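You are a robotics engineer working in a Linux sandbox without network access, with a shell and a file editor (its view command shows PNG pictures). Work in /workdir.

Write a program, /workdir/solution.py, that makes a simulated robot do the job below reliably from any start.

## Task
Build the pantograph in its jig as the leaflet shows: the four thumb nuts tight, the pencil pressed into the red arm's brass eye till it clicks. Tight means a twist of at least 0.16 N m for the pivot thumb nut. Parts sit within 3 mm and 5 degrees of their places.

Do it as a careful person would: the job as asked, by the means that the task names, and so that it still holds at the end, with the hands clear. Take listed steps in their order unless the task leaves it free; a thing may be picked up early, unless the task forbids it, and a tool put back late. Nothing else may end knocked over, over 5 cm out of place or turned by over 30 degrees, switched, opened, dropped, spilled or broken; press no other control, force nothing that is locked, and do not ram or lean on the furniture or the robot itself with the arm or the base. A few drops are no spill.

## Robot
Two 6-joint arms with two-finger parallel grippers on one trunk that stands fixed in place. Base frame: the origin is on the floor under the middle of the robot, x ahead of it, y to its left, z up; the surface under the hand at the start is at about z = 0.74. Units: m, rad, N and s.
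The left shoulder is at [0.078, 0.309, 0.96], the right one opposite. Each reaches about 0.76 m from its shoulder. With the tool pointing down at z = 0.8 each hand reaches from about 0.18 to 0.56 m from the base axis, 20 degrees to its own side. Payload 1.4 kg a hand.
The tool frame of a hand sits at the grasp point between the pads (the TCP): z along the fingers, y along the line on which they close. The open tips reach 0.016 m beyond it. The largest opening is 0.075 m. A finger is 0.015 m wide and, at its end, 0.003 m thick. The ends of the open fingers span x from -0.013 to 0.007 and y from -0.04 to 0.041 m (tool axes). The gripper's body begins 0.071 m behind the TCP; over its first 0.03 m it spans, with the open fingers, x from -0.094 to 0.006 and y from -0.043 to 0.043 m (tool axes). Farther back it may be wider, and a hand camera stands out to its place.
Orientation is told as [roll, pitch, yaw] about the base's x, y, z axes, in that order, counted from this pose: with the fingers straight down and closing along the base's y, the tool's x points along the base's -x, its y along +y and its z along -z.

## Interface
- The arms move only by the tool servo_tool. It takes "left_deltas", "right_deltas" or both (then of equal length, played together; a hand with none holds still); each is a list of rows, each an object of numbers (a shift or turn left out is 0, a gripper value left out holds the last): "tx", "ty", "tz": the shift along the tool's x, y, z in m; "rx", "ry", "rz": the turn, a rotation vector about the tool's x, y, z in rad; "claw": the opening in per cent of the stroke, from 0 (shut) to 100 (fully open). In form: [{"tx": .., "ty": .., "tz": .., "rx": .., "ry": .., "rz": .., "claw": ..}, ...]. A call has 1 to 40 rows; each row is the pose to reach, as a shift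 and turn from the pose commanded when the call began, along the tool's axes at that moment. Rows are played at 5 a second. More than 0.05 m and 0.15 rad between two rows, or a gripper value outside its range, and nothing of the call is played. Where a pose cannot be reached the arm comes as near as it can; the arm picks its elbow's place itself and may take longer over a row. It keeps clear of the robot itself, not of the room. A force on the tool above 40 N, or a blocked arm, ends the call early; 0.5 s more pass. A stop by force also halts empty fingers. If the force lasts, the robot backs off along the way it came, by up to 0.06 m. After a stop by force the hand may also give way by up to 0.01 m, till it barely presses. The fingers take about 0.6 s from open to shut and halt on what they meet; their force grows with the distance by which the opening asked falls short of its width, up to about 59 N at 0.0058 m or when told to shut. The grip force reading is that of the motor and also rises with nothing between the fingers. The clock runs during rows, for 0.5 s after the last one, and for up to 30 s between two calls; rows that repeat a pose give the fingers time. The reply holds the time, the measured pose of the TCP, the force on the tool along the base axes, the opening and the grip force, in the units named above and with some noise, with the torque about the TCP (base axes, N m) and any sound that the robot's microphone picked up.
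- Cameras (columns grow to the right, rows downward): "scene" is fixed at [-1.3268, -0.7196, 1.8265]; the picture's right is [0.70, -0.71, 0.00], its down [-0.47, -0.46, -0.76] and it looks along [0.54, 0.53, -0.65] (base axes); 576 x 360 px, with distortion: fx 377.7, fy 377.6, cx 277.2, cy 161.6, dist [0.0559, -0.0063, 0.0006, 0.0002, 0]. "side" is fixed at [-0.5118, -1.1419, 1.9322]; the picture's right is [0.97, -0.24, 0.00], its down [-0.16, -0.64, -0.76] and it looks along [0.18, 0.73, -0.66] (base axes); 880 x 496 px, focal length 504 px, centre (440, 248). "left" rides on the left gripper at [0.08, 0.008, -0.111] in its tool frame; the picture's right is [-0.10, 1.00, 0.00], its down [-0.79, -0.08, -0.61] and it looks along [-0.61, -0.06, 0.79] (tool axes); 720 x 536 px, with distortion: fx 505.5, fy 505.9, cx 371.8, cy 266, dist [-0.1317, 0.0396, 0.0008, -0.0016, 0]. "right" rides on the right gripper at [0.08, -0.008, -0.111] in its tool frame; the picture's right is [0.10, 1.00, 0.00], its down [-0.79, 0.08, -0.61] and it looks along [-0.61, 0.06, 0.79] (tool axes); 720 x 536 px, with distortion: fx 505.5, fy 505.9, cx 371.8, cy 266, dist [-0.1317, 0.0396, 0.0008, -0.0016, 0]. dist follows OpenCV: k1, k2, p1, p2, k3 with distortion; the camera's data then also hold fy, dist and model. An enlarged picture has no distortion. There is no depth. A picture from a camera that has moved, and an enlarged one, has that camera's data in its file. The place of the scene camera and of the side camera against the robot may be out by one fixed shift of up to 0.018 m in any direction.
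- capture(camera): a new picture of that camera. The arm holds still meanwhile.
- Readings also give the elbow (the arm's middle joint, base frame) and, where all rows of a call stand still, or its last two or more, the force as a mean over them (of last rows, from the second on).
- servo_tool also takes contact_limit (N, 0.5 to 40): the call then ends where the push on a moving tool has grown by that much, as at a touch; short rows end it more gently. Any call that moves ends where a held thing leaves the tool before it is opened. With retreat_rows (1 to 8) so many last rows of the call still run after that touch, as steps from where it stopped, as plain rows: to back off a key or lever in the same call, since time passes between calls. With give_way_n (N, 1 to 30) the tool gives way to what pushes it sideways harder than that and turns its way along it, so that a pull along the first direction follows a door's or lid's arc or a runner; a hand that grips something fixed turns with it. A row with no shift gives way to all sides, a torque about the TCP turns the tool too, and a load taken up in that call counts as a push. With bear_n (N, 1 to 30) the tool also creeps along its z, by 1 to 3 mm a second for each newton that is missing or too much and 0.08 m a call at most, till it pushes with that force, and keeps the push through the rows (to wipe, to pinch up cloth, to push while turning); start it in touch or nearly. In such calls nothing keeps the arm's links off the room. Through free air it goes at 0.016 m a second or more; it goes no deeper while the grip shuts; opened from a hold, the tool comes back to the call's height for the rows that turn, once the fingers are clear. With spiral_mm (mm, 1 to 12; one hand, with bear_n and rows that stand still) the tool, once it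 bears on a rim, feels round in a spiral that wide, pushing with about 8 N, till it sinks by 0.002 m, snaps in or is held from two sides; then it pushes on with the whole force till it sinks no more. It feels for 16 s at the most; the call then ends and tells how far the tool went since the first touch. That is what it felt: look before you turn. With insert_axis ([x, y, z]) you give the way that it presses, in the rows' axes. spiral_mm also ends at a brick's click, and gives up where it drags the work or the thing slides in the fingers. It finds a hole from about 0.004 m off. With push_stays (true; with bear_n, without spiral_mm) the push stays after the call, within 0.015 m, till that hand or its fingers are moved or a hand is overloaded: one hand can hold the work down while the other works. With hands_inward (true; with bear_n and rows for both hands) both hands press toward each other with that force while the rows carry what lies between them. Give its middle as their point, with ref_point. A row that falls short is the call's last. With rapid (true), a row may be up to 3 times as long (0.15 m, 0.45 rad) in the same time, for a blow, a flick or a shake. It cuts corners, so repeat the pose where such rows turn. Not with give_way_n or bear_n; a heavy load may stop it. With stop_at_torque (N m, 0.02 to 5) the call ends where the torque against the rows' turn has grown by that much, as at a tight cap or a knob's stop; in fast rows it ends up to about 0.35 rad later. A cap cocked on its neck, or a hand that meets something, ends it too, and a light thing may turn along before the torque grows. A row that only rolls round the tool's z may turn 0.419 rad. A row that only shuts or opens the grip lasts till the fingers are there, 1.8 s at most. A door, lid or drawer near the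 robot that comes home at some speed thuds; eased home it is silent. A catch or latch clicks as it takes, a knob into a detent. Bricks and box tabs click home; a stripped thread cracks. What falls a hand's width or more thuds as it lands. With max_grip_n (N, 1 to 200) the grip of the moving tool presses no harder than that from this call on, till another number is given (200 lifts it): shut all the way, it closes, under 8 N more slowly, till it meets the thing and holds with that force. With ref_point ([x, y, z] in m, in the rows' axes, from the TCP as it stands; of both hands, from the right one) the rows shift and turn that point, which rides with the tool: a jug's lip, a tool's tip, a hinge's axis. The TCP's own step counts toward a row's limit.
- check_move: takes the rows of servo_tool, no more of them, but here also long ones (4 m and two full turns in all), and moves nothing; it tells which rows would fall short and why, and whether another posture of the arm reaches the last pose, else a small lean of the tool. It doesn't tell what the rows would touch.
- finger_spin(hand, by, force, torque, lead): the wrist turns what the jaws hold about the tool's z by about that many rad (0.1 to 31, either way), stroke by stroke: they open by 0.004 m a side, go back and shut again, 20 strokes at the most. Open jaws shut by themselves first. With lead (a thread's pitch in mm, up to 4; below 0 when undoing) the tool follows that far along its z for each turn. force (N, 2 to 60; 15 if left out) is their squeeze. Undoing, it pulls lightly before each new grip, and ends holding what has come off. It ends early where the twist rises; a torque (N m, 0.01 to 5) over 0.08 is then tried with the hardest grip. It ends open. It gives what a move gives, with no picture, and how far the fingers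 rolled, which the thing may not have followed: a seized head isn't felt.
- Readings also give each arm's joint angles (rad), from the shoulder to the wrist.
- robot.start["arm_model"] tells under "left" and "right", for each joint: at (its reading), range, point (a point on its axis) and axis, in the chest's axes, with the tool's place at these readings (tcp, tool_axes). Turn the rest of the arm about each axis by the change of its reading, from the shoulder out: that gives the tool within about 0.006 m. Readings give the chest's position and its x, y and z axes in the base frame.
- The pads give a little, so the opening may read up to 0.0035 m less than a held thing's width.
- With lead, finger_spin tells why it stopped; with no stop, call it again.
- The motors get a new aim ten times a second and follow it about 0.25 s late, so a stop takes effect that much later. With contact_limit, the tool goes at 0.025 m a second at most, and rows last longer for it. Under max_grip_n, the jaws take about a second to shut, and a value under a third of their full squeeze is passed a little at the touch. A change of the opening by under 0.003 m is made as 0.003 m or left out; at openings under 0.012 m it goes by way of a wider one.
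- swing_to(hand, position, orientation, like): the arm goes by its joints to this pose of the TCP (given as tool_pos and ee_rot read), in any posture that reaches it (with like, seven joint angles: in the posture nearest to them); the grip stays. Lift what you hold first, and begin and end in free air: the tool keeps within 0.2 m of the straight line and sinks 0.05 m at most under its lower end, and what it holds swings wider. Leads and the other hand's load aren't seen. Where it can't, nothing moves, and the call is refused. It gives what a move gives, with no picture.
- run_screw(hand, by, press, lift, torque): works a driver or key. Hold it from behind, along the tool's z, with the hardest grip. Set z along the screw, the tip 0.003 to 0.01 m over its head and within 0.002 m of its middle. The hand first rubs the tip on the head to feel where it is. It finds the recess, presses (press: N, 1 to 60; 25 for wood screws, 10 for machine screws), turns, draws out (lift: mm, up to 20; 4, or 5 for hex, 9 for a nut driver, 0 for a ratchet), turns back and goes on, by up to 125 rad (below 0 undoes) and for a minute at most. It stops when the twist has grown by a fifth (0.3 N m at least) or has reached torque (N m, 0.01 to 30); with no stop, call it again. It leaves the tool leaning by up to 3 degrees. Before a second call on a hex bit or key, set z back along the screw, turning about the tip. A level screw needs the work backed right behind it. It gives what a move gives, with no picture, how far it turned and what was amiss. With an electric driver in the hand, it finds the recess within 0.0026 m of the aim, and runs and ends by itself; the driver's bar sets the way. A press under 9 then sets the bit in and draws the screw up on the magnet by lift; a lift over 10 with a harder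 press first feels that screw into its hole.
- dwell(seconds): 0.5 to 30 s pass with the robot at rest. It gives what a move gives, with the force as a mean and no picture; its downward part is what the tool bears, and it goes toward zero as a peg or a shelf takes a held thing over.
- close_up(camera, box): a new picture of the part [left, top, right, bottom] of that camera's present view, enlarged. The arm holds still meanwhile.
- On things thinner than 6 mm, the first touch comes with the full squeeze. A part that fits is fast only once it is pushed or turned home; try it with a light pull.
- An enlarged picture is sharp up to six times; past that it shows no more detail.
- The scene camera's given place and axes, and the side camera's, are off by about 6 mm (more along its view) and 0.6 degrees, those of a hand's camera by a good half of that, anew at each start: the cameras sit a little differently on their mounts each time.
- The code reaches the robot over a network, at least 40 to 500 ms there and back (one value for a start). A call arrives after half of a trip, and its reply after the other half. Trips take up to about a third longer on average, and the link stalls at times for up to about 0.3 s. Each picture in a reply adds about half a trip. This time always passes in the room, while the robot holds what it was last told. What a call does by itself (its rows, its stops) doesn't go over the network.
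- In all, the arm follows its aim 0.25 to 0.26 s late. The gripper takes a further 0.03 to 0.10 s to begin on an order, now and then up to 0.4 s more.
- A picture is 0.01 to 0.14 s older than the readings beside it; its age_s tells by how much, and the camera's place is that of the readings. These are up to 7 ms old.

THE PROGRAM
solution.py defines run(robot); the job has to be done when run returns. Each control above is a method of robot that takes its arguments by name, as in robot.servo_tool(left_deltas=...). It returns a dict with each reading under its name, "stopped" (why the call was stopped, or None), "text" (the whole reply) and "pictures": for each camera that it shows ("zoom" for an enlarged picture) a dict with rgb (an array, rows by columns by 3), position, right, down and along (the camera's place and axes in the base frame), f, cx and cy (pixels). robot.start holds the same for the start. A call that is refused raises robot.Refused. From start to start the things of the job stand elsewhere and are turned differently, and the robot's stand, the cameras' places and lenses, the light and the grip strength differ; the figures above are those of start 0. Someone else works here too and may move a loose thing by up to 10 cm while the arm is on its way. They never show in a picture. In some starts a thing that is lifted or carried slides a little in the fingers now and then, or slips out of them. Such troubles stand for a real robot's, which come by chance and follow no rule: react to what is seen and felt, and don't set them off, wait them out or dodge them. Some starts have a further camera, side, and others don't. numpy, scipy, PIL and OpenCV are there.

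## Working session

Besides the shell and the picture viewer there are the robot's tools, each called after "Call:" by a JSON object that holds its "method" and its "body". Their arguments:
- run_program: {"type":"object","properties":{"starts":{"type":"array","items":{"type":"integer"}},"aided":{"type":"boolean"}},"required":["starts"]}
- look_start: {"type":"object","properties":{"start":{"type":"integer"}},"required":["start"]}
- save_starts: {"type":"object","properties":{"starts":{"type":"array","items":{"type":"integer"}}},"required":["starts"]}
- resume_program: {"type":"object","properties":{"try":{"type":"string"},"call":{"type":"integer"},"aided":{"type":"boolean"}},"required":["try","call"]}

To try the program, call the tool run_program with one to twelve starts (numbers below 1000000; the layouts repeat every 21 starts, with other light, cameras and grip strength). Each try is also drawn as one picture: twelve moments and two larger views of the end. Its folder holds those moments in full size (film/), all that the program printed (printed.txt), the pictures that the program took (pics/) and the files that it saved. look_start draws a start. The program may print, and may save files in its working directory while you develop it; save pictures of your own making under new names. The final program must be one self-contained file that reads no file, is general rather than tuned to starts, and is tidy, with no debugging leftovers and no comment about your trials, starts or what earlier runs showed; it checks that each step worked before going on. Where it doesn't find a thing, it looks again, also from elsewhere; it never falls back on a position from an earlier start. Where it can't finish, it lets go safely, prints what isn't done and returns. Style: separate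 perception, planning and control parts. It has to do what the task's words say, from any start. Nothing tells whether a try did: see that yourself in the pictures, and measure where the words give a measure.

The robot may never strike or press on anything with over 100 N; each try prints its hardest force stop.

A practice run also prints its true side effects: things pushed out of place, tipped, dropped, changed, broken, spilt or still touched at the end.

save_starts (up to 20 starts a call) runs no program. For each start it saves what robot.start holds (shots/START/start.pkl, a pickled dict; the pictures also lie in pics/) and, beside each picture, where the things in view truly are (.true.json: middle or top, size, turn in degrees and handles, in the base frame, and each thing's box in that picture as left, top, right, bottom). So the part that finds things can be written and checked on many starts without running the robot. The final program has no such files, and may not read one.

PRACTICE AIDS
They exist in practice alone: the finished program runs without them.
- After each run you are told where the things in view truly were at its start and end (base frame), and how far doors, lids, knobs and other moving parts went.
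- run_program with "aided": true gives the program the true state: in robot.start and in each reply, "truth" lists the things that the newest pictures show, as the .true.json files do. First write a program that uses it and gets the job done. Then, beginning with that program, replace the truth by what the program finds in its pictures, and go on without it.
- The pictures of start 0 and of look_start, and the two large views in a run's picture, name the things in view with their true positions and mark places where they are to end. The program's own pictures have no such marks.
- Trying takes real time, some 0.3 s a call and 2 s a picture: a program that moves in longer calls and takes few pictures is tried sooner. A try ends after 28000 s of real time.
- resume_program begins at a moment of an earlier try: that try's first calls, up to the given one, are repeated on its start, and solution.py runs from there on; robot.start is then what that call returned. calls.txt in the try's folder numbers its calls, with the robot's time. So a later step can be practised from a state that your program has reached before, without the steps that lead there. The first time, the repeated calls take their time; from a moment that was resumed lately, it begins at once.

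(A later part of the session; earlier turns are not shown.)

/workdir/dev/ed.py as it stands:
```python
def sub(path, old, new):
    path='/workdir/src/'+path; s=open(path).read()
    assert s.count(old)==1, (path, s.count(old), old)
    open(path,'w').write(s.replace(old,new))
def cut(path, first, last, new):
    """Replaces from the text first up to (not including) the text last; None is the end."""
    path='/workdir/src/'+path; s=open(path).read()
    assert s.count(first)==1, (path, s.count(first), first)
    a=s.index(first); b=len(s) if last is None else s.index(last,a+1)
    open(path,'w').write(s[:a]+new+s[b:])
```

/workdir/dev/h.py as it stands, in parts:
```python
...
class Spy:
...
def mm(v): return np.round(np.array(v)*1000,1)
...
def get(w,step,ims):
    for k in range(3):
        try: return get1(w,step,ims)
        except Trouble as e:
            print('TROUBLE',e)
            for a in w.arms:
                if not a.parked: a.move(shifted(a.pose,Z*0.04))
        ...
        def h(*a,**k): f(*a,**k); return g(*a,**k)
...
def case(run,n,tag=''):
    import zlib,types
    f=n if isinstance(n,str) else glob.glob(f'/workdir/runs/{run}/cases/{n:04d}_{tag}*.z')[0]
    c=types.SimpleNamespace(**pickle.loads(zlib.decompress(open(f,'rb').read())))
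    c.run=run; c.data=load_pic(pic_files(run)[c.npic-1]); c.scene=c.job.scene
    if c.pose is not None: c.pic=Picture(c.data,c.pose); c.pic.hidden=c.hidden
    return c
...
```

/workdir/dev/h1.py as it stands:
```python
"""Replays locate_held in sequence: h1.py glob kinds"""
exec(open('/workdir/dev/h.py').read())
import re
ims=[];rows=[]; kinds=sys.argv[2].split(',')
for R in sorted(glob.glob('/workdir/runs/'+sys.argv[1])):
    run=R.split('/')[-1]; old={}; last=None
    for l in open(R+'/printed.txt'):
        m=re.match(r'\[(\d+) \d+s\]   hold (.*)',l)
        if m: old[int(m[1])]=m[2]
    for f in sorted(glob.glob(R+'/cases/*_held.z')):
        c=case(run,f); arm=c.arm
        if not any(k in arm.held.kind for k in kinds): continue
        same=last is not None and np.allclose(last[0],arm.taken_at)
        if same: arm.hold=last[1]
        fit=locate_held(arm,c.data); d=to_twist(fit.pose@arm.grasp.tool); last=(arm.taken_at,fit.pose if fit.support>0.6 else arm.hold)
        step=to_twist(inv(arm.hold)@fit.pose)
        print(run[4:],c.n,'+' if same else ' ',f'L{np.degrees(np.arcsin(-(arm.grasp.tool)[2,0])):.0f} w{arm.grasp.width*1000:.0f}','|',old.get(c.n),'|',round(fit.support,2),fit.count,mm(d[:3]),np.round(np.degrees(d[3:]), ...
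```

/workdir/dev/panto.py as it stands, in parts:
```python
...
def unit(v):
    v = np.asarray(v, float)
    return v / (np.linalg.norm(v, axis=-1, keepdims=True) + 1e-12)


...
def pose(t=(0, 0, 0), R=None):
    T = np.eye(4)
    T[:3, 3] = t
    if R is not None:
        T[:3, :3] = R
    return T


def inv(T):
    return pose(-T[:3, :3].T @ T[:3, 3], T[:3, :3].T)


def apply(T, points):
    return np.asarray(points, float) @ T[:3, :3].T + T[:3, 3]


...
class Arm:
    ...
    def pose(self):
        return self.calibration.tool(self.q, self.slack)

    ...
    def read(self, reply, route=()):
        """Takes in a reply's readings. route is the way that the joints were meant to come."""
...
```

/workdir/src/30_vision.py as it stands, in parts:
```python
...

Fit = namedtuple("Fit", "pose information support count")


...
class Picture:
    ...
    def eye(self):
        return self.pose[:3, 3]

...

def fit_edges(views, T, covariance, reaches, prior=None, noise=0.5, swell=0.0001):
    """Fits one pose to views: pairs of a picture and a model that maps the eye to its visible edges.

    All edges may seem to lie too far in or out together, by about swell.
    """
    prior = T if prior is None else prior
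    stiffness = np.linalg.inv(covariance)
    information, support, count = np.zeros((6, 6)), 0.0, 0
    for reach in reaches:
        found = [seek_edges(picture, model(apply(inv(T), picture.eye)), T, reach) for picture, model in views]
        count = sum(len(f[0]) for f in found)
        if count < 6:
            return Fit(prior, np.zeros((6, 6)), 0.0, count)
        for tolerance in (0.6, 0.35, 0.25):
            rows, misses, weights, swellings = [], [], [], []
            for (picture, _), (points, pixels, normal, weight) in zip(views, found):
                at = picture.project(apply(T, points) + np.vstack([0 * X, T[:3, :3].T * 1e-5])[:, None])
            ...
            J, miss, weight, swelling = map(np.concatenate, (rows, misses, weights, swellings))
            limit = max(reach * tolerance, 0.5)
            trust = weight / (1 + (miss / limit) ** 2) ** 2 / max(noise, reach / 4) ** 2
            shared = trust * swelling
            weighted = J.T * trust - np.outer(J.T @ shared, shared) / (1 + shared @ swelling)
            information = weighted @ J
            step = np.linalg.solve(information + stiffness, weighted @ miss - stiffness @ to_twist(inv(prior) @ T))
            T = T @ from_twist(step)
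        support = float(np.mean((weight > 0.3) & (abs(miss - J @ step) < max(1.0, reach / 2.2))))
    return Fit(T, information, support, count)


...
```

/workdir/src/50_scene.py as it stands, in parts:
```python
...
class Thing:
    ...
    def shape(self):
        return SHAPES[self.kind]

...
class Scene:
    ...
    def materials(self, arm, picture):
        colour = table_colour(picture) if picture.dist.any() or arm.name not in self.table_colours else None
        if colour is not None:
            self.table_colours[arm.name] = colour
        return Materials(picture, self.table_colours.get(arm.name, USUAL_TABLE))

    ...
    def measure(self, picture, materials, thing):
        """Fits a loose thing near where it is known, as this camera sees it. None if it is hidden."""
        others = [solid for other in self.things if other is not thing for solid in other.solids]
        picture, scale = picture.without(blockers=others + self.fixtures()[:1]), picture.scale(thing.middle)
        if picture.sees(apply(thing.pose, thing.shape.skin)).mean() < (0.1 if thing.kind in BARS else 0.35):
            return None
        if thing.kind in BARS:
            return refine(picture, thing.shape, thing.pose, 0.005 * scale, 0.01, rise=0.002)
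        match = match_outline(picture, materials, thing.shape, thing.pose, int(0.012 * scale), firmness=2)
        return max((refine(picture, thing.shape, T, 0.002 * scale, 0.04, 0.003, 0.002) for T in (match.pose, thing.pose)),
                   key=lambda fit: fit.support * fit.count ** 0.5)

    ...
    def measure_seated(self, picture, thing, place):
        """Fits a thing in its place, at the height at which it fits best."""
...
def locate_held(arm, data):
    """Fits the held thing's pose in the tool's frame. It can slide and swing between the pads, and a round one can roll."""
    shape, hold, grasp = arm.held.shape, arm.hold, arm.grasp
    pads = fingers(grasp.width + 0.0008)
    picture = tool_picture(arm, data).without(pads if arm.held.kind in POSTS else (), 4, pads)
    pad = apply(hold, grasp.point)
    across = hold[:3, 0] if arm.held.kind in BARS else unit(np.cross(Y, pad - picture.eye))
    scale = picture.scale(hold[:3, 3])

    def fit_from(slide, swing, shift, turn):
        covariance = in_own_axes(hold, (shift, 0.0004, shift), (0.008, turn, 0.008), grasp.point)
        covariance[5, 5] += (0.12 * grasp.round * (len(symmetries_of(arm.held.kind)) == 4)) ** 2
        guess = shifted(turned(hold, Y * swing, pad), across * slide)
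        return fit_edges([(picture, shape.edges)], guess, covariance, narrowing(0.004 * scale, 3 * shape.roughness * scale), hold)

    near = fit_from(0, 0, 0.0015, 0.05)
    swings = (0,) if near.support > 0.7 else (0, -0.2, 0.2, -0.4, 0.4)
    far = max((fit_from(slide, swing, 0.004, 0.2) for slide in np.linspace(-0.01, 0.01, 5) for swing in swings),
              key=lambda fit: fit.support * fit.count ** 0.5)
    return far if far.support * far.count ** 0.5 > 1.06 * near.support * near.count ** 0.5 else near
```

View /workdir/m1.png

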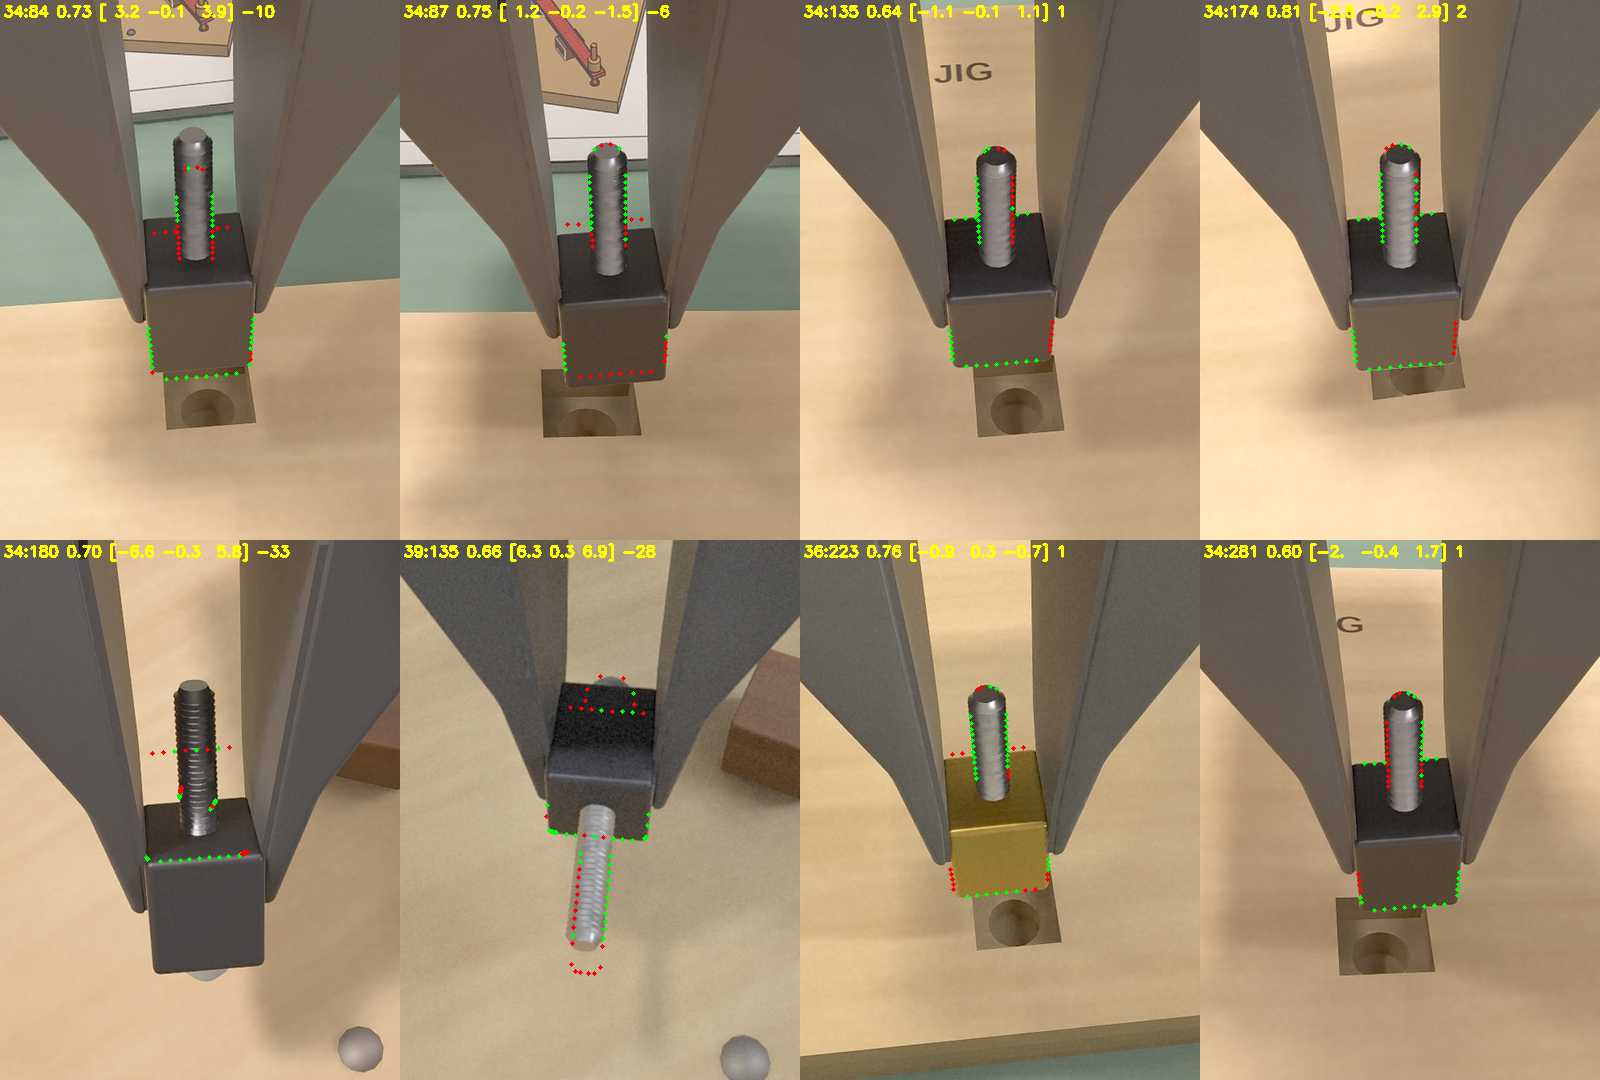

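```bash
cd /workdir; cat > /tmp/e7.py <<'E'
import sys; sys.path.insert(0,'/workdir/dev')
from ed import *
sub('30_vision.py','''        support = float(np.mean((weight > 0.3) & (abs(miss - J @ step) < max(1.0, reach / 2.2))))
    return Fit(T, information, support, count)
''','''    met = (weight > 0.3) & (abs(miss - J @ step) < max(1.0, reach / 2.2))
    return Fit(T, information, balanced_share(met, np.vstack([normal for _, _, normal, _ in found])), count)
''')
sub('30_vision.py','''    information, support, count = np.zeros((6, 6)), 0.0, 0
''','')
sub('30_vision.py','''def fit_edges(''','''def balanced_share(met, normals):
    """The share of edge points that are met. Those of a rare direction count more, as they alone fix a slide."""
    rarity = (normals @ np.linalg.inv(normals.T @ normals + 5 * np.eye(2)) * normals).sum(1)
    return float(np.average(met, weights=rarity))


def fit_edges(''')
sub('50_scene.py','> 1.06 * near','> 1.1 * near')
E
python /tmp/e7.py; python dev/build.py; python dev/h1.py '047*' post > /tmp/h1.txt; awk -F'|' '{split($3,b," "); print b[1]}' /tmp/h1.txt | sort -n | awk '{a[NR]=$1} END{print a[1],a[5],a[15],a[int(NR/2)]}'; awk -F'|' '{split($3,b," "); if (b[1]<0.75 || ($1 ~ /\+/ && $4>1.5)) print}' /tmp/h1.txt | cut -c1-170 | head -70; python dev/h1.py '047*' anchor\ b,arm,nut,pencil > /tmp/h2.txt; awk -F'|' '{split($3,b," "); print b[1]}' /tmp/h2.txt | sort -n | awk '{a[NR]=$1} END{print NR,a[1],a[5],a[15],a[int(NR/2)]}'; awk -F'|' '{split($3,b," "); if (b[1]<0.72 || ($1 ~ /\+/ && $4>1.5)) print}' /tmp/h2.txt | cut -c1-170 | head -70
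```

```text
0.55 0.71 0.75 0.86
start34 84   L10 w18 | 0.75 77 [-0.2 -0.3  1.9] [-0.1  2.4  0.2] 0.0168 | 0.71 59 [ 3.2 -0.1  3.9] [ 0.5 -9.7 -0.2] | 3.9
start34 87 + L10 w18 | 0.77 77 [-1.5 -0.4  2.6] [-0.3 -0.1 -0. ] 0.0168 | 0.78 55 [ 2.4 -0.1  0.5] [ 0.5 -7.7 -0.2] | 3.3
start34 104 + L10 w18 | 0.68 77 [-0.6 -0.3  2.1] [-0.2 -1.9 -0.3] 0.0168 | 0.72 55 [ 2.  -0.2  0.9] [ 0.5 -7.5 -0.3] | 0.1
start34 135   L-0 w18 | 0.77 75 [-1.9 -0.3  1.9] [-0.3  1.6 -0.5] 0.0168 | 0.7 53 [-1.1 -0.1  1.1] [ 0.2  0.9 -0.1] | 0.6
start34 144 + L-0 w18 | 0.74 76 [-2.5 -0.4  2.6] [-0.2  1.9 -0.4] 0.0168 | 0.73 53 [-1.7 -0.2  1.9] [0.4 0.9 0. ] | 0.7
start34 158 + L-0 w18 | 0.67 76 [-2.7 -0.4  2.9] [-0.3  2.2 -0.2] 0.0168 | 0.74 53 [-1.4 -0.1  1.4] [0.3 1.1 0.1] | 0.4
start34 164 + L-0 w18 | 0.66 77 [-3.5 -0.6  4.3] [0.  4.5 0.1] 0.0168 | 0.7 53 [-1.1 -0.2  1.1] [ 0.5  1.1 -0. ] | 0.4
start34 180 + L-0 w18 | 0.62 77 [-4.9 -0.4  6.9] [-0.3 12.4  0.7] 0.017 | 0.95 55 [ 2.7  0.1 -3.8] [0.9 7.1 0. ] | 9.3
start34 212 + L-0 w18 | 0.7 77 [-5.3 -0.8  4. ] [-1.3  4.   0.3] 0.017 | 0.81 49 [-2.4 -0.3  0.6] [-0.5  2.  -0.3] | 1.8
start34 281 + L-0 w18 | 0.72 75 [-2.5 -0.3  2.2] [-0.2  1.7 -0.2] 0.017 | 0.74 53 [-1.6 -0.1  1.3] [0.4 0.9 0. ] | 0.7
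start35 253 + L58 w6 | 0.75 85 [ 1.5 -1.   0.2] [-4.5 -5.7 -3.6] 0.0044 | 0.83 57 [ 1.2 -0.9 -0.1] [-1.6 -3.2 -0.9] | 2.0
start36 179   L-44 w6 | 0.77 44 [-1.6  0.4  0.5] [ 2.   7.4 -1.9] 0.0042 | 0.59 44 [ 1.9 -0.5  3.9] [-0.4 12.3  0.5] | 12.1
start36 182 + L-44 w6 | 0.85 34 [-6.6  0.4 -2.3] [ 1.5  6.9 -1.7] 0.0042 | 0.55 34 [0.4 0.4 3.9] [ 2.2 16.4 -1.9] | 14.5
start36 189 + L-44 w6 | 0.77 43 [-4.4  0.1  5.2] [0.5 7.8 0.2] 0.0042 | 0.83 34 [-5.7  0.2  5.3] [ 1.5 10.4 -1.2] | 8.7
start36 274 + L-0 w18 | 0.77 73 [-1.2 -0.2  6.1] [-0.6 -1.3  0.3] 0.0169 | 0.73 55 [-2.  -0.2  5.8] [-0.7  0.6  0.1] | 1.7
start37 249 + L-44 w6 | 0.75 40 [-5.9  0.1  3.5] [1.7 6.1 0.4] 0.0041 | 0.94 20 [-8.3 -0.2  6.3] [ 1.2  6.5 -0.9] | 5.7
start37 285 + L-0 w18 | 0.74 77 [-6.2 -0.2  6.3] [1.5 4.1 0.2] 0.017 | 0.86 51 [-2.4  0.1  1.5] [ 1.7  1.  -0.1] | 1.6
start38 242   L58 w6 | 0.72 81 [ 0.7 -0.1 -0. ] [-0.6  1.9 -0.4] 0.0043 | 0.74 58 [ 0.9 -0.2  0.4] [-0.8 -0.4 -0.5] | 1.4
start38 446 + L-44 w6 | 0.65 46 [-5.8 -1.2 -1.4] [-0.6 10.3  0.6] 0.0041 | 1.0 11 [-4.1  0.3  4. ] [ 1.5 -1.  -1.5] | 2.9
start38 454 + L-44 w6 | 0.69 42 [ 1.9 -1.2  2.1] [-0.5 -1.9  0.6] 0.0041 | 0.89 16 [-7.9  0.   6.3] [ 1.1  5.3 -1. ] | 5.4
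start39 135   L-90 w18 | 0.85 80 [0.7 0.3 1.1] [0.1 1.2 0.2] 0.0169 | 0.73 53 [0.9 0.4 0.9] [-0.   1.2  0.3] | 1.5
209 0.59 0.67 0.73 0.83
start33 318 + L20 w18 | 0.87 75 [-3.1 -0.1  0.6] [ 0.1  2.5 -0.1] 0.0168 | 0.89 75 [-3.1 -0.1  0.6] [ 0.1  2.5 -0.1] | 1.6
start34 540 + L20 w18 | 0.63 112 [-0.3 -0.1  0.9] [ 0.  -1.2 -0.4] 0.0168 | 0.67 112 [ 5.4 -0.  -2.2] [ 0.1 -0.6 -0.3] | 5.6
start34 550 + L20 w18 | 0.82 112 [ 0.3 -0.2  0.7] [ 0.1 -0.3 -0.1] 0.0168 | 0.81 112 [ 0.5 -0.2  0.4] [ 0.1 -0.2 -0.1] | 5.5
start34 574 + L20 w18 | 0.63 112 [-0.9 -0.1  0.8] [ 0.   1.1 -0.4] 0.0168 | 0.59 112 [-0.9 -0.1  0.8] [ 0.   1.1 -0.4] | 1.0
start34 582 + L20 w18 | 0.67 112 [-1.1  0.  -0.3] [-0.2  1.  -0.5] 0.0168 | 0.65 112 [-1.   0.1 -0.6] [-0.2  1.1 -0.5] | 1.6
start34 593 + L20 w18 | 0.68 112 [-0.8  0.1 -0.8] [-0.2  1.3 -0.5] 0.0168 | 0.66 112 [-0.8  0.1 -0.9] [-0.1  1.3 -0.5] | 0.4
start34 601 + L20 w18 | 0.77 112 [-0.2 -0.2 -0.4] [-0.   3.7 -0.1] 0.0168 | 0.77 112 [-0.2 -0.2 -0.5] [ 0.1  3.7 -0.1] | 2.1
start34 616   L-0 w18 | 0.75 91 [ 0.  -0.3  0.9] [-0.   0.7 -0.2] 0.0168 | 0.71 91 [ 0.  -0.3  0.9] [-0.   0.7 -0.2] | 1.4
start34 618 + L-0 w18 | 0.75 83 [-0.2 -0.3  1.7] [ 0.   0.3 -0.2] 0.0168 | 0.71 83 [-0.2 -0.3  1.7] [ 0.   0.3 -0.2] | 0.6
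start40 430   L41 w26 | 0.63 87 [-0.6 -0.  -0.1] [-0.1  0.2  0.1] 0.0242 | 0.67 87 [-0.6 -0.  -0.1] [-0.1  0.2  0.1] | 1.0
start40 433 + L41 w26 | 0.67 87 [-1.4  0.   1. ] [-0.1 -0.2  0.1] 0.0242 | 0.68 87 [-1.   0.   0.5] [-0.1 -0.1  0.1] | 0.8
start40 966 + L-0 w8 | 0.56 102 [0.2 0.2 0.9] [ 0.1 -0.2  0. ] 0.006 | 0.68 102 [0.2 0.2 0.8] [ 0.1 -0.2 -0. ] | 0.3
```

```bash
cd /workdir; cat > /tmp/e8.py <<'E'
import sys; sys.path.insert(0,'/workdir/dev')
from ed import *
sub('30_vision.py','''Fit = namedtuple("Fit", "pose information support count")
''','''class Fit(namedtuple("Fit", "pose information support count")):
    @property
    def merit(self):
        return self.support * self.count ** 0.5
''')
sub('50_scene.py','''                   key=lambda fit: fit.support * fit.count ** 0.5)''','''                   key=lambda fit: fit.merit)''')
cut('50_scene.py','''              key=lambda fit: fit.support * fit.count ** 0.5)''',None,'''              key=lambda fit: fit.merit)
    return far if far.merit > 1.1 * near.merit and far.support > min(0.78, near.support + 0.22) else near
''')
E
python /tmp/e8.py; python dev/build.py; python dev/h1.py '047_start34' post,arm | head -12| cut -c1-170;  python dev/h1.py '043*' post > /tmp/h1.txt; awk -F'|' '{split($3,b," "); print b[1]}' /tmp/h1.txt | sort -n | awk '{a[NR]=$1} END{print NR,a[1],a[5],a[15],a[int(NR/2)]}'; awk -F'|' '{split($3,b," "); if (b[1]<0.7 || ($1 ~ /\+/ && $4>1.5)) print}' /tmp/h1.txt | cut -c1-170 | head -70
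```

```text
start34 84   L10 w18 | 0.75 77 [-0.2 -0.3  1.9] [-0.1  2.4  0.2] 0.0168 | 0.62 54 [ 0.3 -0.1  1.4] [ 0.1  1.8 -0.1] | 1.7
start34 87 + L10 w18 | 0.77 77 [-1.5 -0.4  2.6] [-0.3 -0.1 -0. ] 0.0168 | 0.74 53 [-0.7 -0.3  1.7] [ 0.1 -0.9 -0. ] | 2.7
start34 95 + L10 w18 | 0.73 77 [-1.8 -0.4  2.9] [-0.3  0.2  0.1] 0.0168 | 0.78 53 [-0.5 -0.2  1.8] [ 0.3 -1.7  0.1] | 0.3
start34 104 + L10 w18 | 0.68 77 [-0.6 -0.3  2.1] [-0.2 -1.9 -0.3] 0.0168 | 0.69 53 [-0.3 -0.3  1.8] [ 0.3 -2.2  0.2] | 0.2
start34 114 + L10 w18 | 0.75 77 [-1.1 -0.3  2.1] [-0.4 -0.3 -0.1] 0.0168 | 0.72 53 [-0.4 -0.2  1.6] [ 0.3 -1.3  0.1] | 0.6
start34 135   L-0 w18 | 0.77 75 [-1.9 -0.3  1.9] [-0.3  1.6 -0.5] 0.0168 | 0.7 53 [-1.1 -0.1  1.1] [ 0.2  0.9 -0.1] | 0.6
start34 138 + L-0 w18 | 0.74 76 [-2.2 -0.4  2.3] [-0.1  1.9 -0.5] 0.0168 | 0.77 53 [-1.4 -0.3  1.4] [ 0.3  1.3 -0.1] | 0.4
start34 144 + L-0 w18 | 0.74 76 [-2.5 -0.4  2.6] [-0.2  1.9 -0.4] 0.0168 | 0.73 53 [-1.7 -0.2  1.9] [0.4 0.9 0. ] | 0.7
start34 152 + L-0 w18 | 0.72 76 [-2.7 -0.4  2.9] [-0.2  2.2 -0.3] 0.0168 | 0.79 53 [-1.6 -0.2  1.6] [0.5 1.1 0.1] | 0.3
start34 158 + L-0 w18 | 0.67 76 [-2.7 -0.4  2.9] [-0.3  2.2 -0.2] 0.0168 | 0.74 53 [-1.4 -0.1  1.4] [0.3 1.1 0.1] | 0.4
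start34 164 + L-0 w18 | 0.66 77 [-3.5 -0.6  4.3] [0.  4.5 0.1] 0.0168 | 0.7 53 [-1.1 -0.2  1.1] [ 0.5  1.1 -0. ] | 0.4
start34 174 + L-0 w18 | 0.58 73 [-8.7 -0.7  5.6] [ -0.2 -22.    0. ] 0.0168 | 0.78 53 [-1.3 -0.1  1.2] [ 0.3  1.3 -0.1] | 0.3
136 0.59 0.74 0.8 0.9
start1 250 + L58 w6 | 0.69 90 [-1.7 -0.2  2. ] [-1.2  8.6 -1.2] 0.0046 | 0.88 63 [-1.2 -0.5  2.1] [-1.7  3.6 -1. ] | 1.6
start10 174 + L-44 w6 | 0.66 47 [ 0.2 -0.4  1.5] [-1.1 12.5  0.4] 0.0041 | 0.67 31 [1.3 0.1 0.2] [0.1 1.8 0.1] | 1.4
start10 188 + L-44 w6 | 0.54 48 [ 1.  -0.2  0.7] [-0.9 13.7  0.8] 0.0041 | 0.9 33 [-2.2  0.2 -1.6] [ 0.5  9.3 -0.3] | 2.9
start10 196 + L-44 w6 | 0.54 48 [ 1.5 -0.3  2.1] [-0.6 12.7  0.4] 0.0037 | 0.8 47 [ 0.2 -0.3  2.9] [-0.6 14.5  0.5] | 9.2
start10 206 + L-44 w6 | 0.48 52 [3.8 0.3 5.2] [ 3.9 16.8 -5.1] 0.0037 | 0.63 47 [ 0.3 -0.3  2.2] [-0.6 14.2  0.5] | 0.8
start10 215 + L-44 w6 | 0.6 40 [-3.  -0.2 -1.3] [-0.1 13.  -0.2] 0.0037 | 0.86 42 [ 0.7 -0.2  0.9] [-0.6 12.   0.6] | 2.5
start10 226 + L-44 w6 | 0.53 38 [-2.1 -0.4 -1.4] [-0.5  9.   0.2] 0.0037 | 0.84 31 [-4.6 -0.  -4.9] [ 0.4 16.7 -1. ] | 4.5
start10 529 + L58 w6 | 0.75 68 [-1.  -0.4  3.1] [-0.9  9.9 -0.8] 0.0044 | 0.89 67 [-0.9 -0.5  2.9] [-1.   8.5 -0.7] | 2.0
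start11 271 + L-36 w6 | 0.73 59 [ 7.3  0.6 -3.5] [-1.3 -2.3 -0.3] 0.0041 | 0.82 53 [ 5.1 -0.2 -2.2] [-1.3 -3.3  1. ] | 5.2
start3 155 + L58 w6 | 0.76 59 [-0.4  1.4  5.3] [2.7 1.1 1.4] 0.0042 | 0.85 58 [-0.4  1.4  5.1] [2.7 1.4 1.1] | 2.3
start3 266 + L-44 w6 | 0.63 46 [ 0.3 -1.   3.6] [-1.7 -3.3  3.7] 0.0039 | 0.81 40 [-6.5 -0.8  7.2] [-3.3  6.6  3.9] | 8.8
start8 143 + L62 w6 | 0.67 84 [-0.7 -0.1 -1. ] [-0.7 -0.  -0.1] 0.0041 | 0.85 75 [-2.1 -0.5  3.2] [-2.8  1.9 -1.1] | 3.1
start8 215   L-62 w18 | 0.68 73 [ 2.   0.1 -0.6] [-0.4  0.   0.5] 0.0173 | 0.59 60 [1.  0.8 0.5] [ 0.   0.6 -0.6] | 1.3
start8 238 + L-44 w6 | 0.82 40 [1.7 0.1 0.5] [0.  0.3 0.1] 0.0041 | 0.97 30 [-0.8  0.5  2.6] [ 1.   1.5 -1.2] | 2.1
```

```bash
cd /workdir; cat > dev/h3.py <<'E'
"""Replays measure / measure_seated: h3.py glob tag"""
exec(open('/workdir/dev/h.py').read())
import re
tag=sys.argv[2]
for R in sorted(glob.glob('/workdir/runs/'+sys.argv[1])):
    run=R.split('/')[-1]; old={}
    for l in open(R+'/printed.txt'):
        m=re.match(r'\[(\d+) \d+s\]   '+tag+r' [a-z ]*(.*?\])',l)
        if m: old[int(m[1])]=m[2]
    for f in sorted(glob.glob(R+f'/cases/*_{tag}.z')):
        c=case(run,f); t=c.thing; S=c.scene
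        if tag=='seated':
            fit=S.measure_seated(c.pic,t,c.T); off=apply(fit.pose,t.shape.middle)-apply(c.T,t.shape.middle)
        else:
            arm=next(a for a in c.job.arms if not a.parked); fit=S.measure(c.pic,S.materials(arm,c.pic),t)
            if fit is None: continue
            off=fit.pose[:3,3]-t.pose[:3,3]
        print(run[4:],c.n,t.kind,'|',old.get(c.n),'|',round(fit.support,2),fit.count,mm(off),'|',round(np.degrees(np.arcsin(unit(c.pic.eye-t.middle)[2]))))
E
(python dev/h3.py '047*' seated > /tmp/h3.txt &  python dev/h3.py '047*' measure > /tmp/h4.txt; wait); for f in /tmp/h3.txt /tmp/h4.txt; do wc -l $f;  awk -F'|' '{split($2,a," "); split($3,b," "); if (a[1]<0.65 || b[1]<0.7) print}' $f | cut -c1-150; done
```

```text
148 /tmp/h3.txt
start34 220 pivot post | 0.47 60 [-0.4  0.7  2. ] | 0.45 59 [-0.3  0.7  0.9] | 58
start34 223 pivot post | 0.41 73 [-0.3  0.3  8.8] | 0.5 73 [-0.2  0.2  9.3] | 74
start34 226 pivot post | 0.41 74 [0.2 0.1 9.6] | 0.49 74 [-0.4  0.2 14.2] | 73
start34 260 pivot post | 0.49 72 [-0.5  0.9  8.4] | 0.51 64 [-0.   0.9  5.5] | 61
start34 263 pivot post | 0.55 58 [-0.1  0.8 -1. ] | 0.61 73 [-0.2  0.8  7.8] | 68
start34 314 pivot post | 0.3 73 [-0.2 -0.1  8.5] | 0.23 75 [-0.1  0.4  8.8] | 61
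start34 317 pivot post | 0.44 48 [-1.  -0.6 -3.4] | 0.53 49 [-1.1 -0.6 -3.5] | 75
start34 320 pivot post | 0.32 73 [-0.4 -0.1  8. ] | 0.31 51 [ 0.  -0.1  0.8] | 58
start34 642 link arm | 0.65 98 [-0.  -0.5  2.7] | 0.6 100 [-0.2 -0.3  3.2] | 55
start34 653 link arm | 0.15 33 [0.1 0.1 5.6] | 0.15 33 [0.1 0.1 5.6] | 73
start34 655 link arm | 0.33 98 [ 0.5 -0.3 -2.2] | 0.36 98 [ 0.4 -0.4 -2.1] | 69
start34 657 link arm | 0.34 95 [ 0.2 -0.5 -2.2] | 0.36 99 [ 0.2 -0.5 -2.1] | 68
start34 692 link arm | 0.32 68 [-0.2 -0.3  3.7] | 0.39 69 [-0.2 -0.3  3.7] | 25
start34 705 link arm | 0.38 34 [0.  0.  8.5] | 0.38 34 [0.  0.  8.5] | 73
start34 707 link arm | 0.62 107 [ 1.5  1.5 11.4] | 0.6 108 [ 1.5  1.6 11.5] | 68
start36 249 tracer post | 0.42 48 [-0.1  0.8 -1.8] | 0.55 70 [-0.5 -0.   7.3] | 67
start36 252 tracer post | 0.47 72 [-0.3  0.1  7.8] | 0.63 73 [-0.1 -0.4  7.9] | 69
start36 255 tracer post | 0.45 73 [-0.1  0.6  7.9] | 0.43 73 [-0.   0.6  7.7] | 63
start37 824 thumb nut | 0.61 74 [-0.2 -0.3  0.3] | 0.72 74 [-0.2 -0.3  0.3] | 63
start37 1144 pencil | 0.4 77 [ 0.3 -0.6  8.3] | 0.4 77 [ 0.3 -0.6  8.3] | 66
start37 1147 pencil | 0.51 77 [-1.1  0.7  2. ] | 0.48 77 [-1.1  0.7  2. ] | 71
start37 1150 pencil | 0.45 77 [-0.8  1.6 -0.5] | 0.44 77 [-0.8  1.6 -0.5] | 70
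start38 492 tracer post | 0.49 53 [-0.3 -0.3  9. ] | 0.62 43 [-1.8  0.2 -3.5] | 82
start38 495 tracer post | 0.61 56 [-1.3 -0.3 -3.5] | 0.46 56 [-1.2 -0.4 -3.2] | 80
start40 808 thumb nut | 0.56 75 [-1.3  1.2  5.4] | 0.74 75 [-1.3  1.2  5.4] | 56
start40 859 thumb nut | 0.62 74 [-0.4 -0.8 -0.2] | 0.72 74 [-0.4 -0.8 -0.2] | 55
start40 949 thumb nut | 0.64 75 [ 0.3 -1.4 -0. ] | 0.74 75 [ 0.3 -1.4 -0. ] | 63
start40 985 thumb nut | 0.49 79 [-0.   0.1 -0.3] | 0.65 79 [-0.   0.1 -0.3] | 34
start40 1010 thumb nut | 0.61 75 [-0.2  0.1  0.6] | 0.76 75 [-0.8 -0.3  1.8] | 58
142 /tmp/h4.txt
start33 224 tracer post | 0.39 80 [11.1  8.7  2.3] | 0.39 80 [11.2  8.3  2.6] | 50
start34 327 pivot post | 0.79 57 [ 5.7 -1.6  2.5] | 0.59 57 [ 5.6 -1.5  2.2] | 42
start34 663 link arm | 0.28 97 [1.2 0.2 0.1] | 0.31 99 [1.2 0.2 0.1] | 51
start35 182 anchor block | 0.69 87 [ 2.  -0.7 -3.5] | 0.67 90 [ 1.5 -0.3 -5.2] | 62
start35 228 tracer post | 0.64 87 [-0.2 -1.2  0.5] | 0.77 79 [ 0.3 -1.1 -3.8] | 82
start36 170 tracer post | 0.9 62 [-1.9 -1.9  0.1] | 0.68 62 [-1.3 -4.  -0.5] | 16
start37 196 tracer post | 0.81 83 [ 1.  -0.3  0.4] | 0.68 81 [ 1.5 -2.6 -4.4] | 61
start37 939 thumb nut | 0.24 87 [-3.  10.6  2.4] | 0.3 87 [-3.  10.6  2.4] | 20
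start40 91 pivot post | 0.63 81 [ 3.7  1.4 -3.3] | 0.67 82 [ 2.9  2.1 -2.9] | 31
start40 254 tracer post | 0.62 87 [ 0.3 -0.3 -0.2] | 0.71 87 [ 0.1 -0.1 -0. ] | 83
start40 713 thumb nut | 0.63 75 [ 0.  -0.3  0.4] | 0.75 75 [ 0.  -0.3  0.4] | 49
```

```bash
cd /workdir; python dev/plugs.py '047*' | cut -c1-200
```

```text
047_start33
  far    r w18 L41: (1,-1,-12.1) S0.88/0.4
  left   r w6 L28: (2,-1,-11.3) S0.96/-0.3
  right  r w6 L58: (0,-1,-9.4) S0.8/0.1
  anchor l w32 L10: (-2,1,-14.7) S0.93/-1.1
  tracer r w6 L58: !!st does not go into its socket
  tracer r w18 L28: !!racer post is not where it was
  tracer l w6 L58: (3,4,-1.1) (-0,1,-10.0) S0.77/-0.
047_start34
  far    l w18 L10: (3,4,-4.9) (5,3,-5.0) (5,4,-4.9) (-1,-1,-12.4) S0.76/0.5
  left   l w18 L0: (3,4,-5.0) (6,3,-5.1) (6,4,-5.0) (2,3,-5.4) (2,3,-5.9) !!d pose is now the measured one
  left   l w18 L0: (5,4,-5.7) (6,4,-6.0) S0.47/2. S0.41/8.8 S0.41/9.6 !!post does not sit in its place
  right  l w18 L0: (3,4,-5.2) (6,3,-5.8) S0.49/8.4 S0.55/-1.
  left   l w18 L0: (3,4,-4.4) (6,3,-5.1) (7,4,-5.4) (1,3,-6.2) S0.3/8.5 S0.44/-3.4 S0.32/8. !!post does not sit in its place
  left   l w18 L20: (0,0,-5.4) (-1,-0,-7.1) S0.94/0.3
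  anchor l w32 L20: (-1,-0,-20.6) S1.0/-1.1
  tracer l w6 L44: (-2,1,-2.0) (0,0,-10.7) S0.98/2.4
047_start35
  far    r w6 L46: (1,-2,-12.1) S0.96/-0.3
  left   r w6 L46: (-1,-1,-11.0) S0.98/-0.3
  right  l w6 L58: (0,-0,-9.1) S0.79/0.2
  anchor r w6 L41: (2,-1,-16.8) S0.81/3.7 !!lock does not sit in its place
  anchor l w32 L0: (-0,1,-17.6) S0.89/-0.4
  tracer l w6 L58: !!to 0.0167 m on the tracer post
  tracer l w6 L58: (0,-1,-8.5) S0.91/0.1
047_start36
  far    l w18 L41: (0,-1,-11.6) S0.88/-0.1
  left   l w18 L46: (1,-1,-8.2) S0.96/0.
  right  r w18 L41: (1,-1,-9.4) S0.95/-0.1
  anchor l w32 L0: (-1,-0,-19.7) S0.99/-1.2
  tracer l w6 L44: (6,3,-4.5) (11,4,-3.0) (3,2,-9.5) S0.75/5.9 !!post does not sit in its place
  tracer l w18 L0: (2,4,-5.8) (9,5,-5.4) (8,3,-6.9) S0.42/-1.8 S0.47/7.8 S0.45/7.9 !!post does not sit in its place
  tracer l w18 L0: !!st does not go into its socket
  tracer l w6 L58: (1,-0,-9.1) S0.8/-0.
047_start37
  far    l w18 L41: (2,2,-3.8) (4,4,-3.6) (3,3,-3.3) (-0,-0,-10.8) S0.86/-0.3
  left   l w18 L46: (0,-0,-6.5) S0.86/0.2
  right  r w6 L41: (1,-1,-10.2) S0.91/0.
  anchor l w32 L0: (-1,0,-18.5) S0.99/-1.3
  tracer l w6 L44: (-2,-0,-2.6) (5,2,-4.5) (4,2,-9.5) S0.76/5.8 !!post does not sit in its place
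  tracer l w18 L0: (3,4,-4.2) (7,4,-4.5) (-1,-0,-12.2) S0.88/-0.4
047_start38
  left   l w18 L20: (-0,-0,-9.3) S0.94/-0.4
  right  l w6 L54: (1,-0,-9.4) S0.97/0.
  far    l w6 L58: (-1,0,-9.3) S0.84/0.4 !!chor: no anchor block is found !!chor: no anchor block is found
  tracer l w6 L44: (-2,-1,-1.5) (1,1,-2.7) (0,3,-8.0) S0.96/3. !!post does not sit in its place
  tracer l w18 L0: (14,10,-6.3) S0.49/9. S0.61/-3.5 !!chor: no anchor block is found !!chor: no anchor block is found !!'right joint', 'tracer joint']
047_start39
  far    l w18 L50: (2,-0,-10.3) S0.85/0.
  left   r w6 L41: (2,-2,-13.1) S0.98/-0.4
  right  r w6 L48: (2,-0,-6.7) S1.0/-0.2
  anchor l w32 L0: (-2,0,-19.2) S0.94/-2.2 !!eback (most recent call last): !! "<string>", line 204, in play !!panto.py", line 2466, in build !!self.perform(step) !!~~~~~~~~~~~~^^^^^^ !!ile "<string>"
047_start40
  far    r w18 L41: !!st does not go into its socket
  far    l w18 L46: (1,-1,-11.3) S0.67/-0.6
  left   r w18 L35: (0,-1,-9.2) S0.92/-0.2
  right  r w6 L44: (-1,-1,-10.1) S0.75/0.5
  anchor r w6 L54: (0,-1,-16.4) S0.87/-0.2 !!d pose is now the measured one
  tracer l w6 L58: (1,0,-6.7) S0.82/0.3
047_start41
  far    r w6 L46: (1,-1,-10.5) S0.95/-0.3
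  left   r w6 L41: (0,-0,-10.9) S0.95/-0.2
  right  r w18 L41: (-0,-0,-9.1) S0.89/-0.3
  anchor r w32 L46: (1,3,-18.6) S0.83/0.3 !!racer: no tracer post is found !!racer: no tracer post is found !!racer: no tracer post is found !!racer: no tracer post is found !!'right joint', 'tracer j
047_start44
  far    l w6 L54: (0,-1,-9.6) S0.74/-0.2
  left   l w6 L58: (2,0,-10.2) S0.91/0.5 !!cannot be brought to its place !!cannot be brought to its place !!cannot be brought to its place !!cannot be brought to its place !!'right joint', 'tracer jo
047_start46
  far    r w18 L50: (-1,-0,-9.4) S0.86/0.3
  left   r w18 L46: (2,0,-10.5) S0.91/0.2
  right  r w18 L50: (1,-1,-8.9) S0.91/0.3 !!cannot be brought to its place !!cannot be brought to its place !!eback (most recent call last): !! "<string>", line 204, in play !!panto.py", line 2466, in
047_start48
  far    l w6 L50: (1,-1,-11.0) S0.96/-0.3
  left   r w6 L58: (3,3,-1.4) (2,4,-1.8) (-1,0,-9.8) S0.77/-0. !!cannot be brought to its place !!cannot be brought to its place !!cannot be brought to its place !!cannot be brought to its place !!'ri
```

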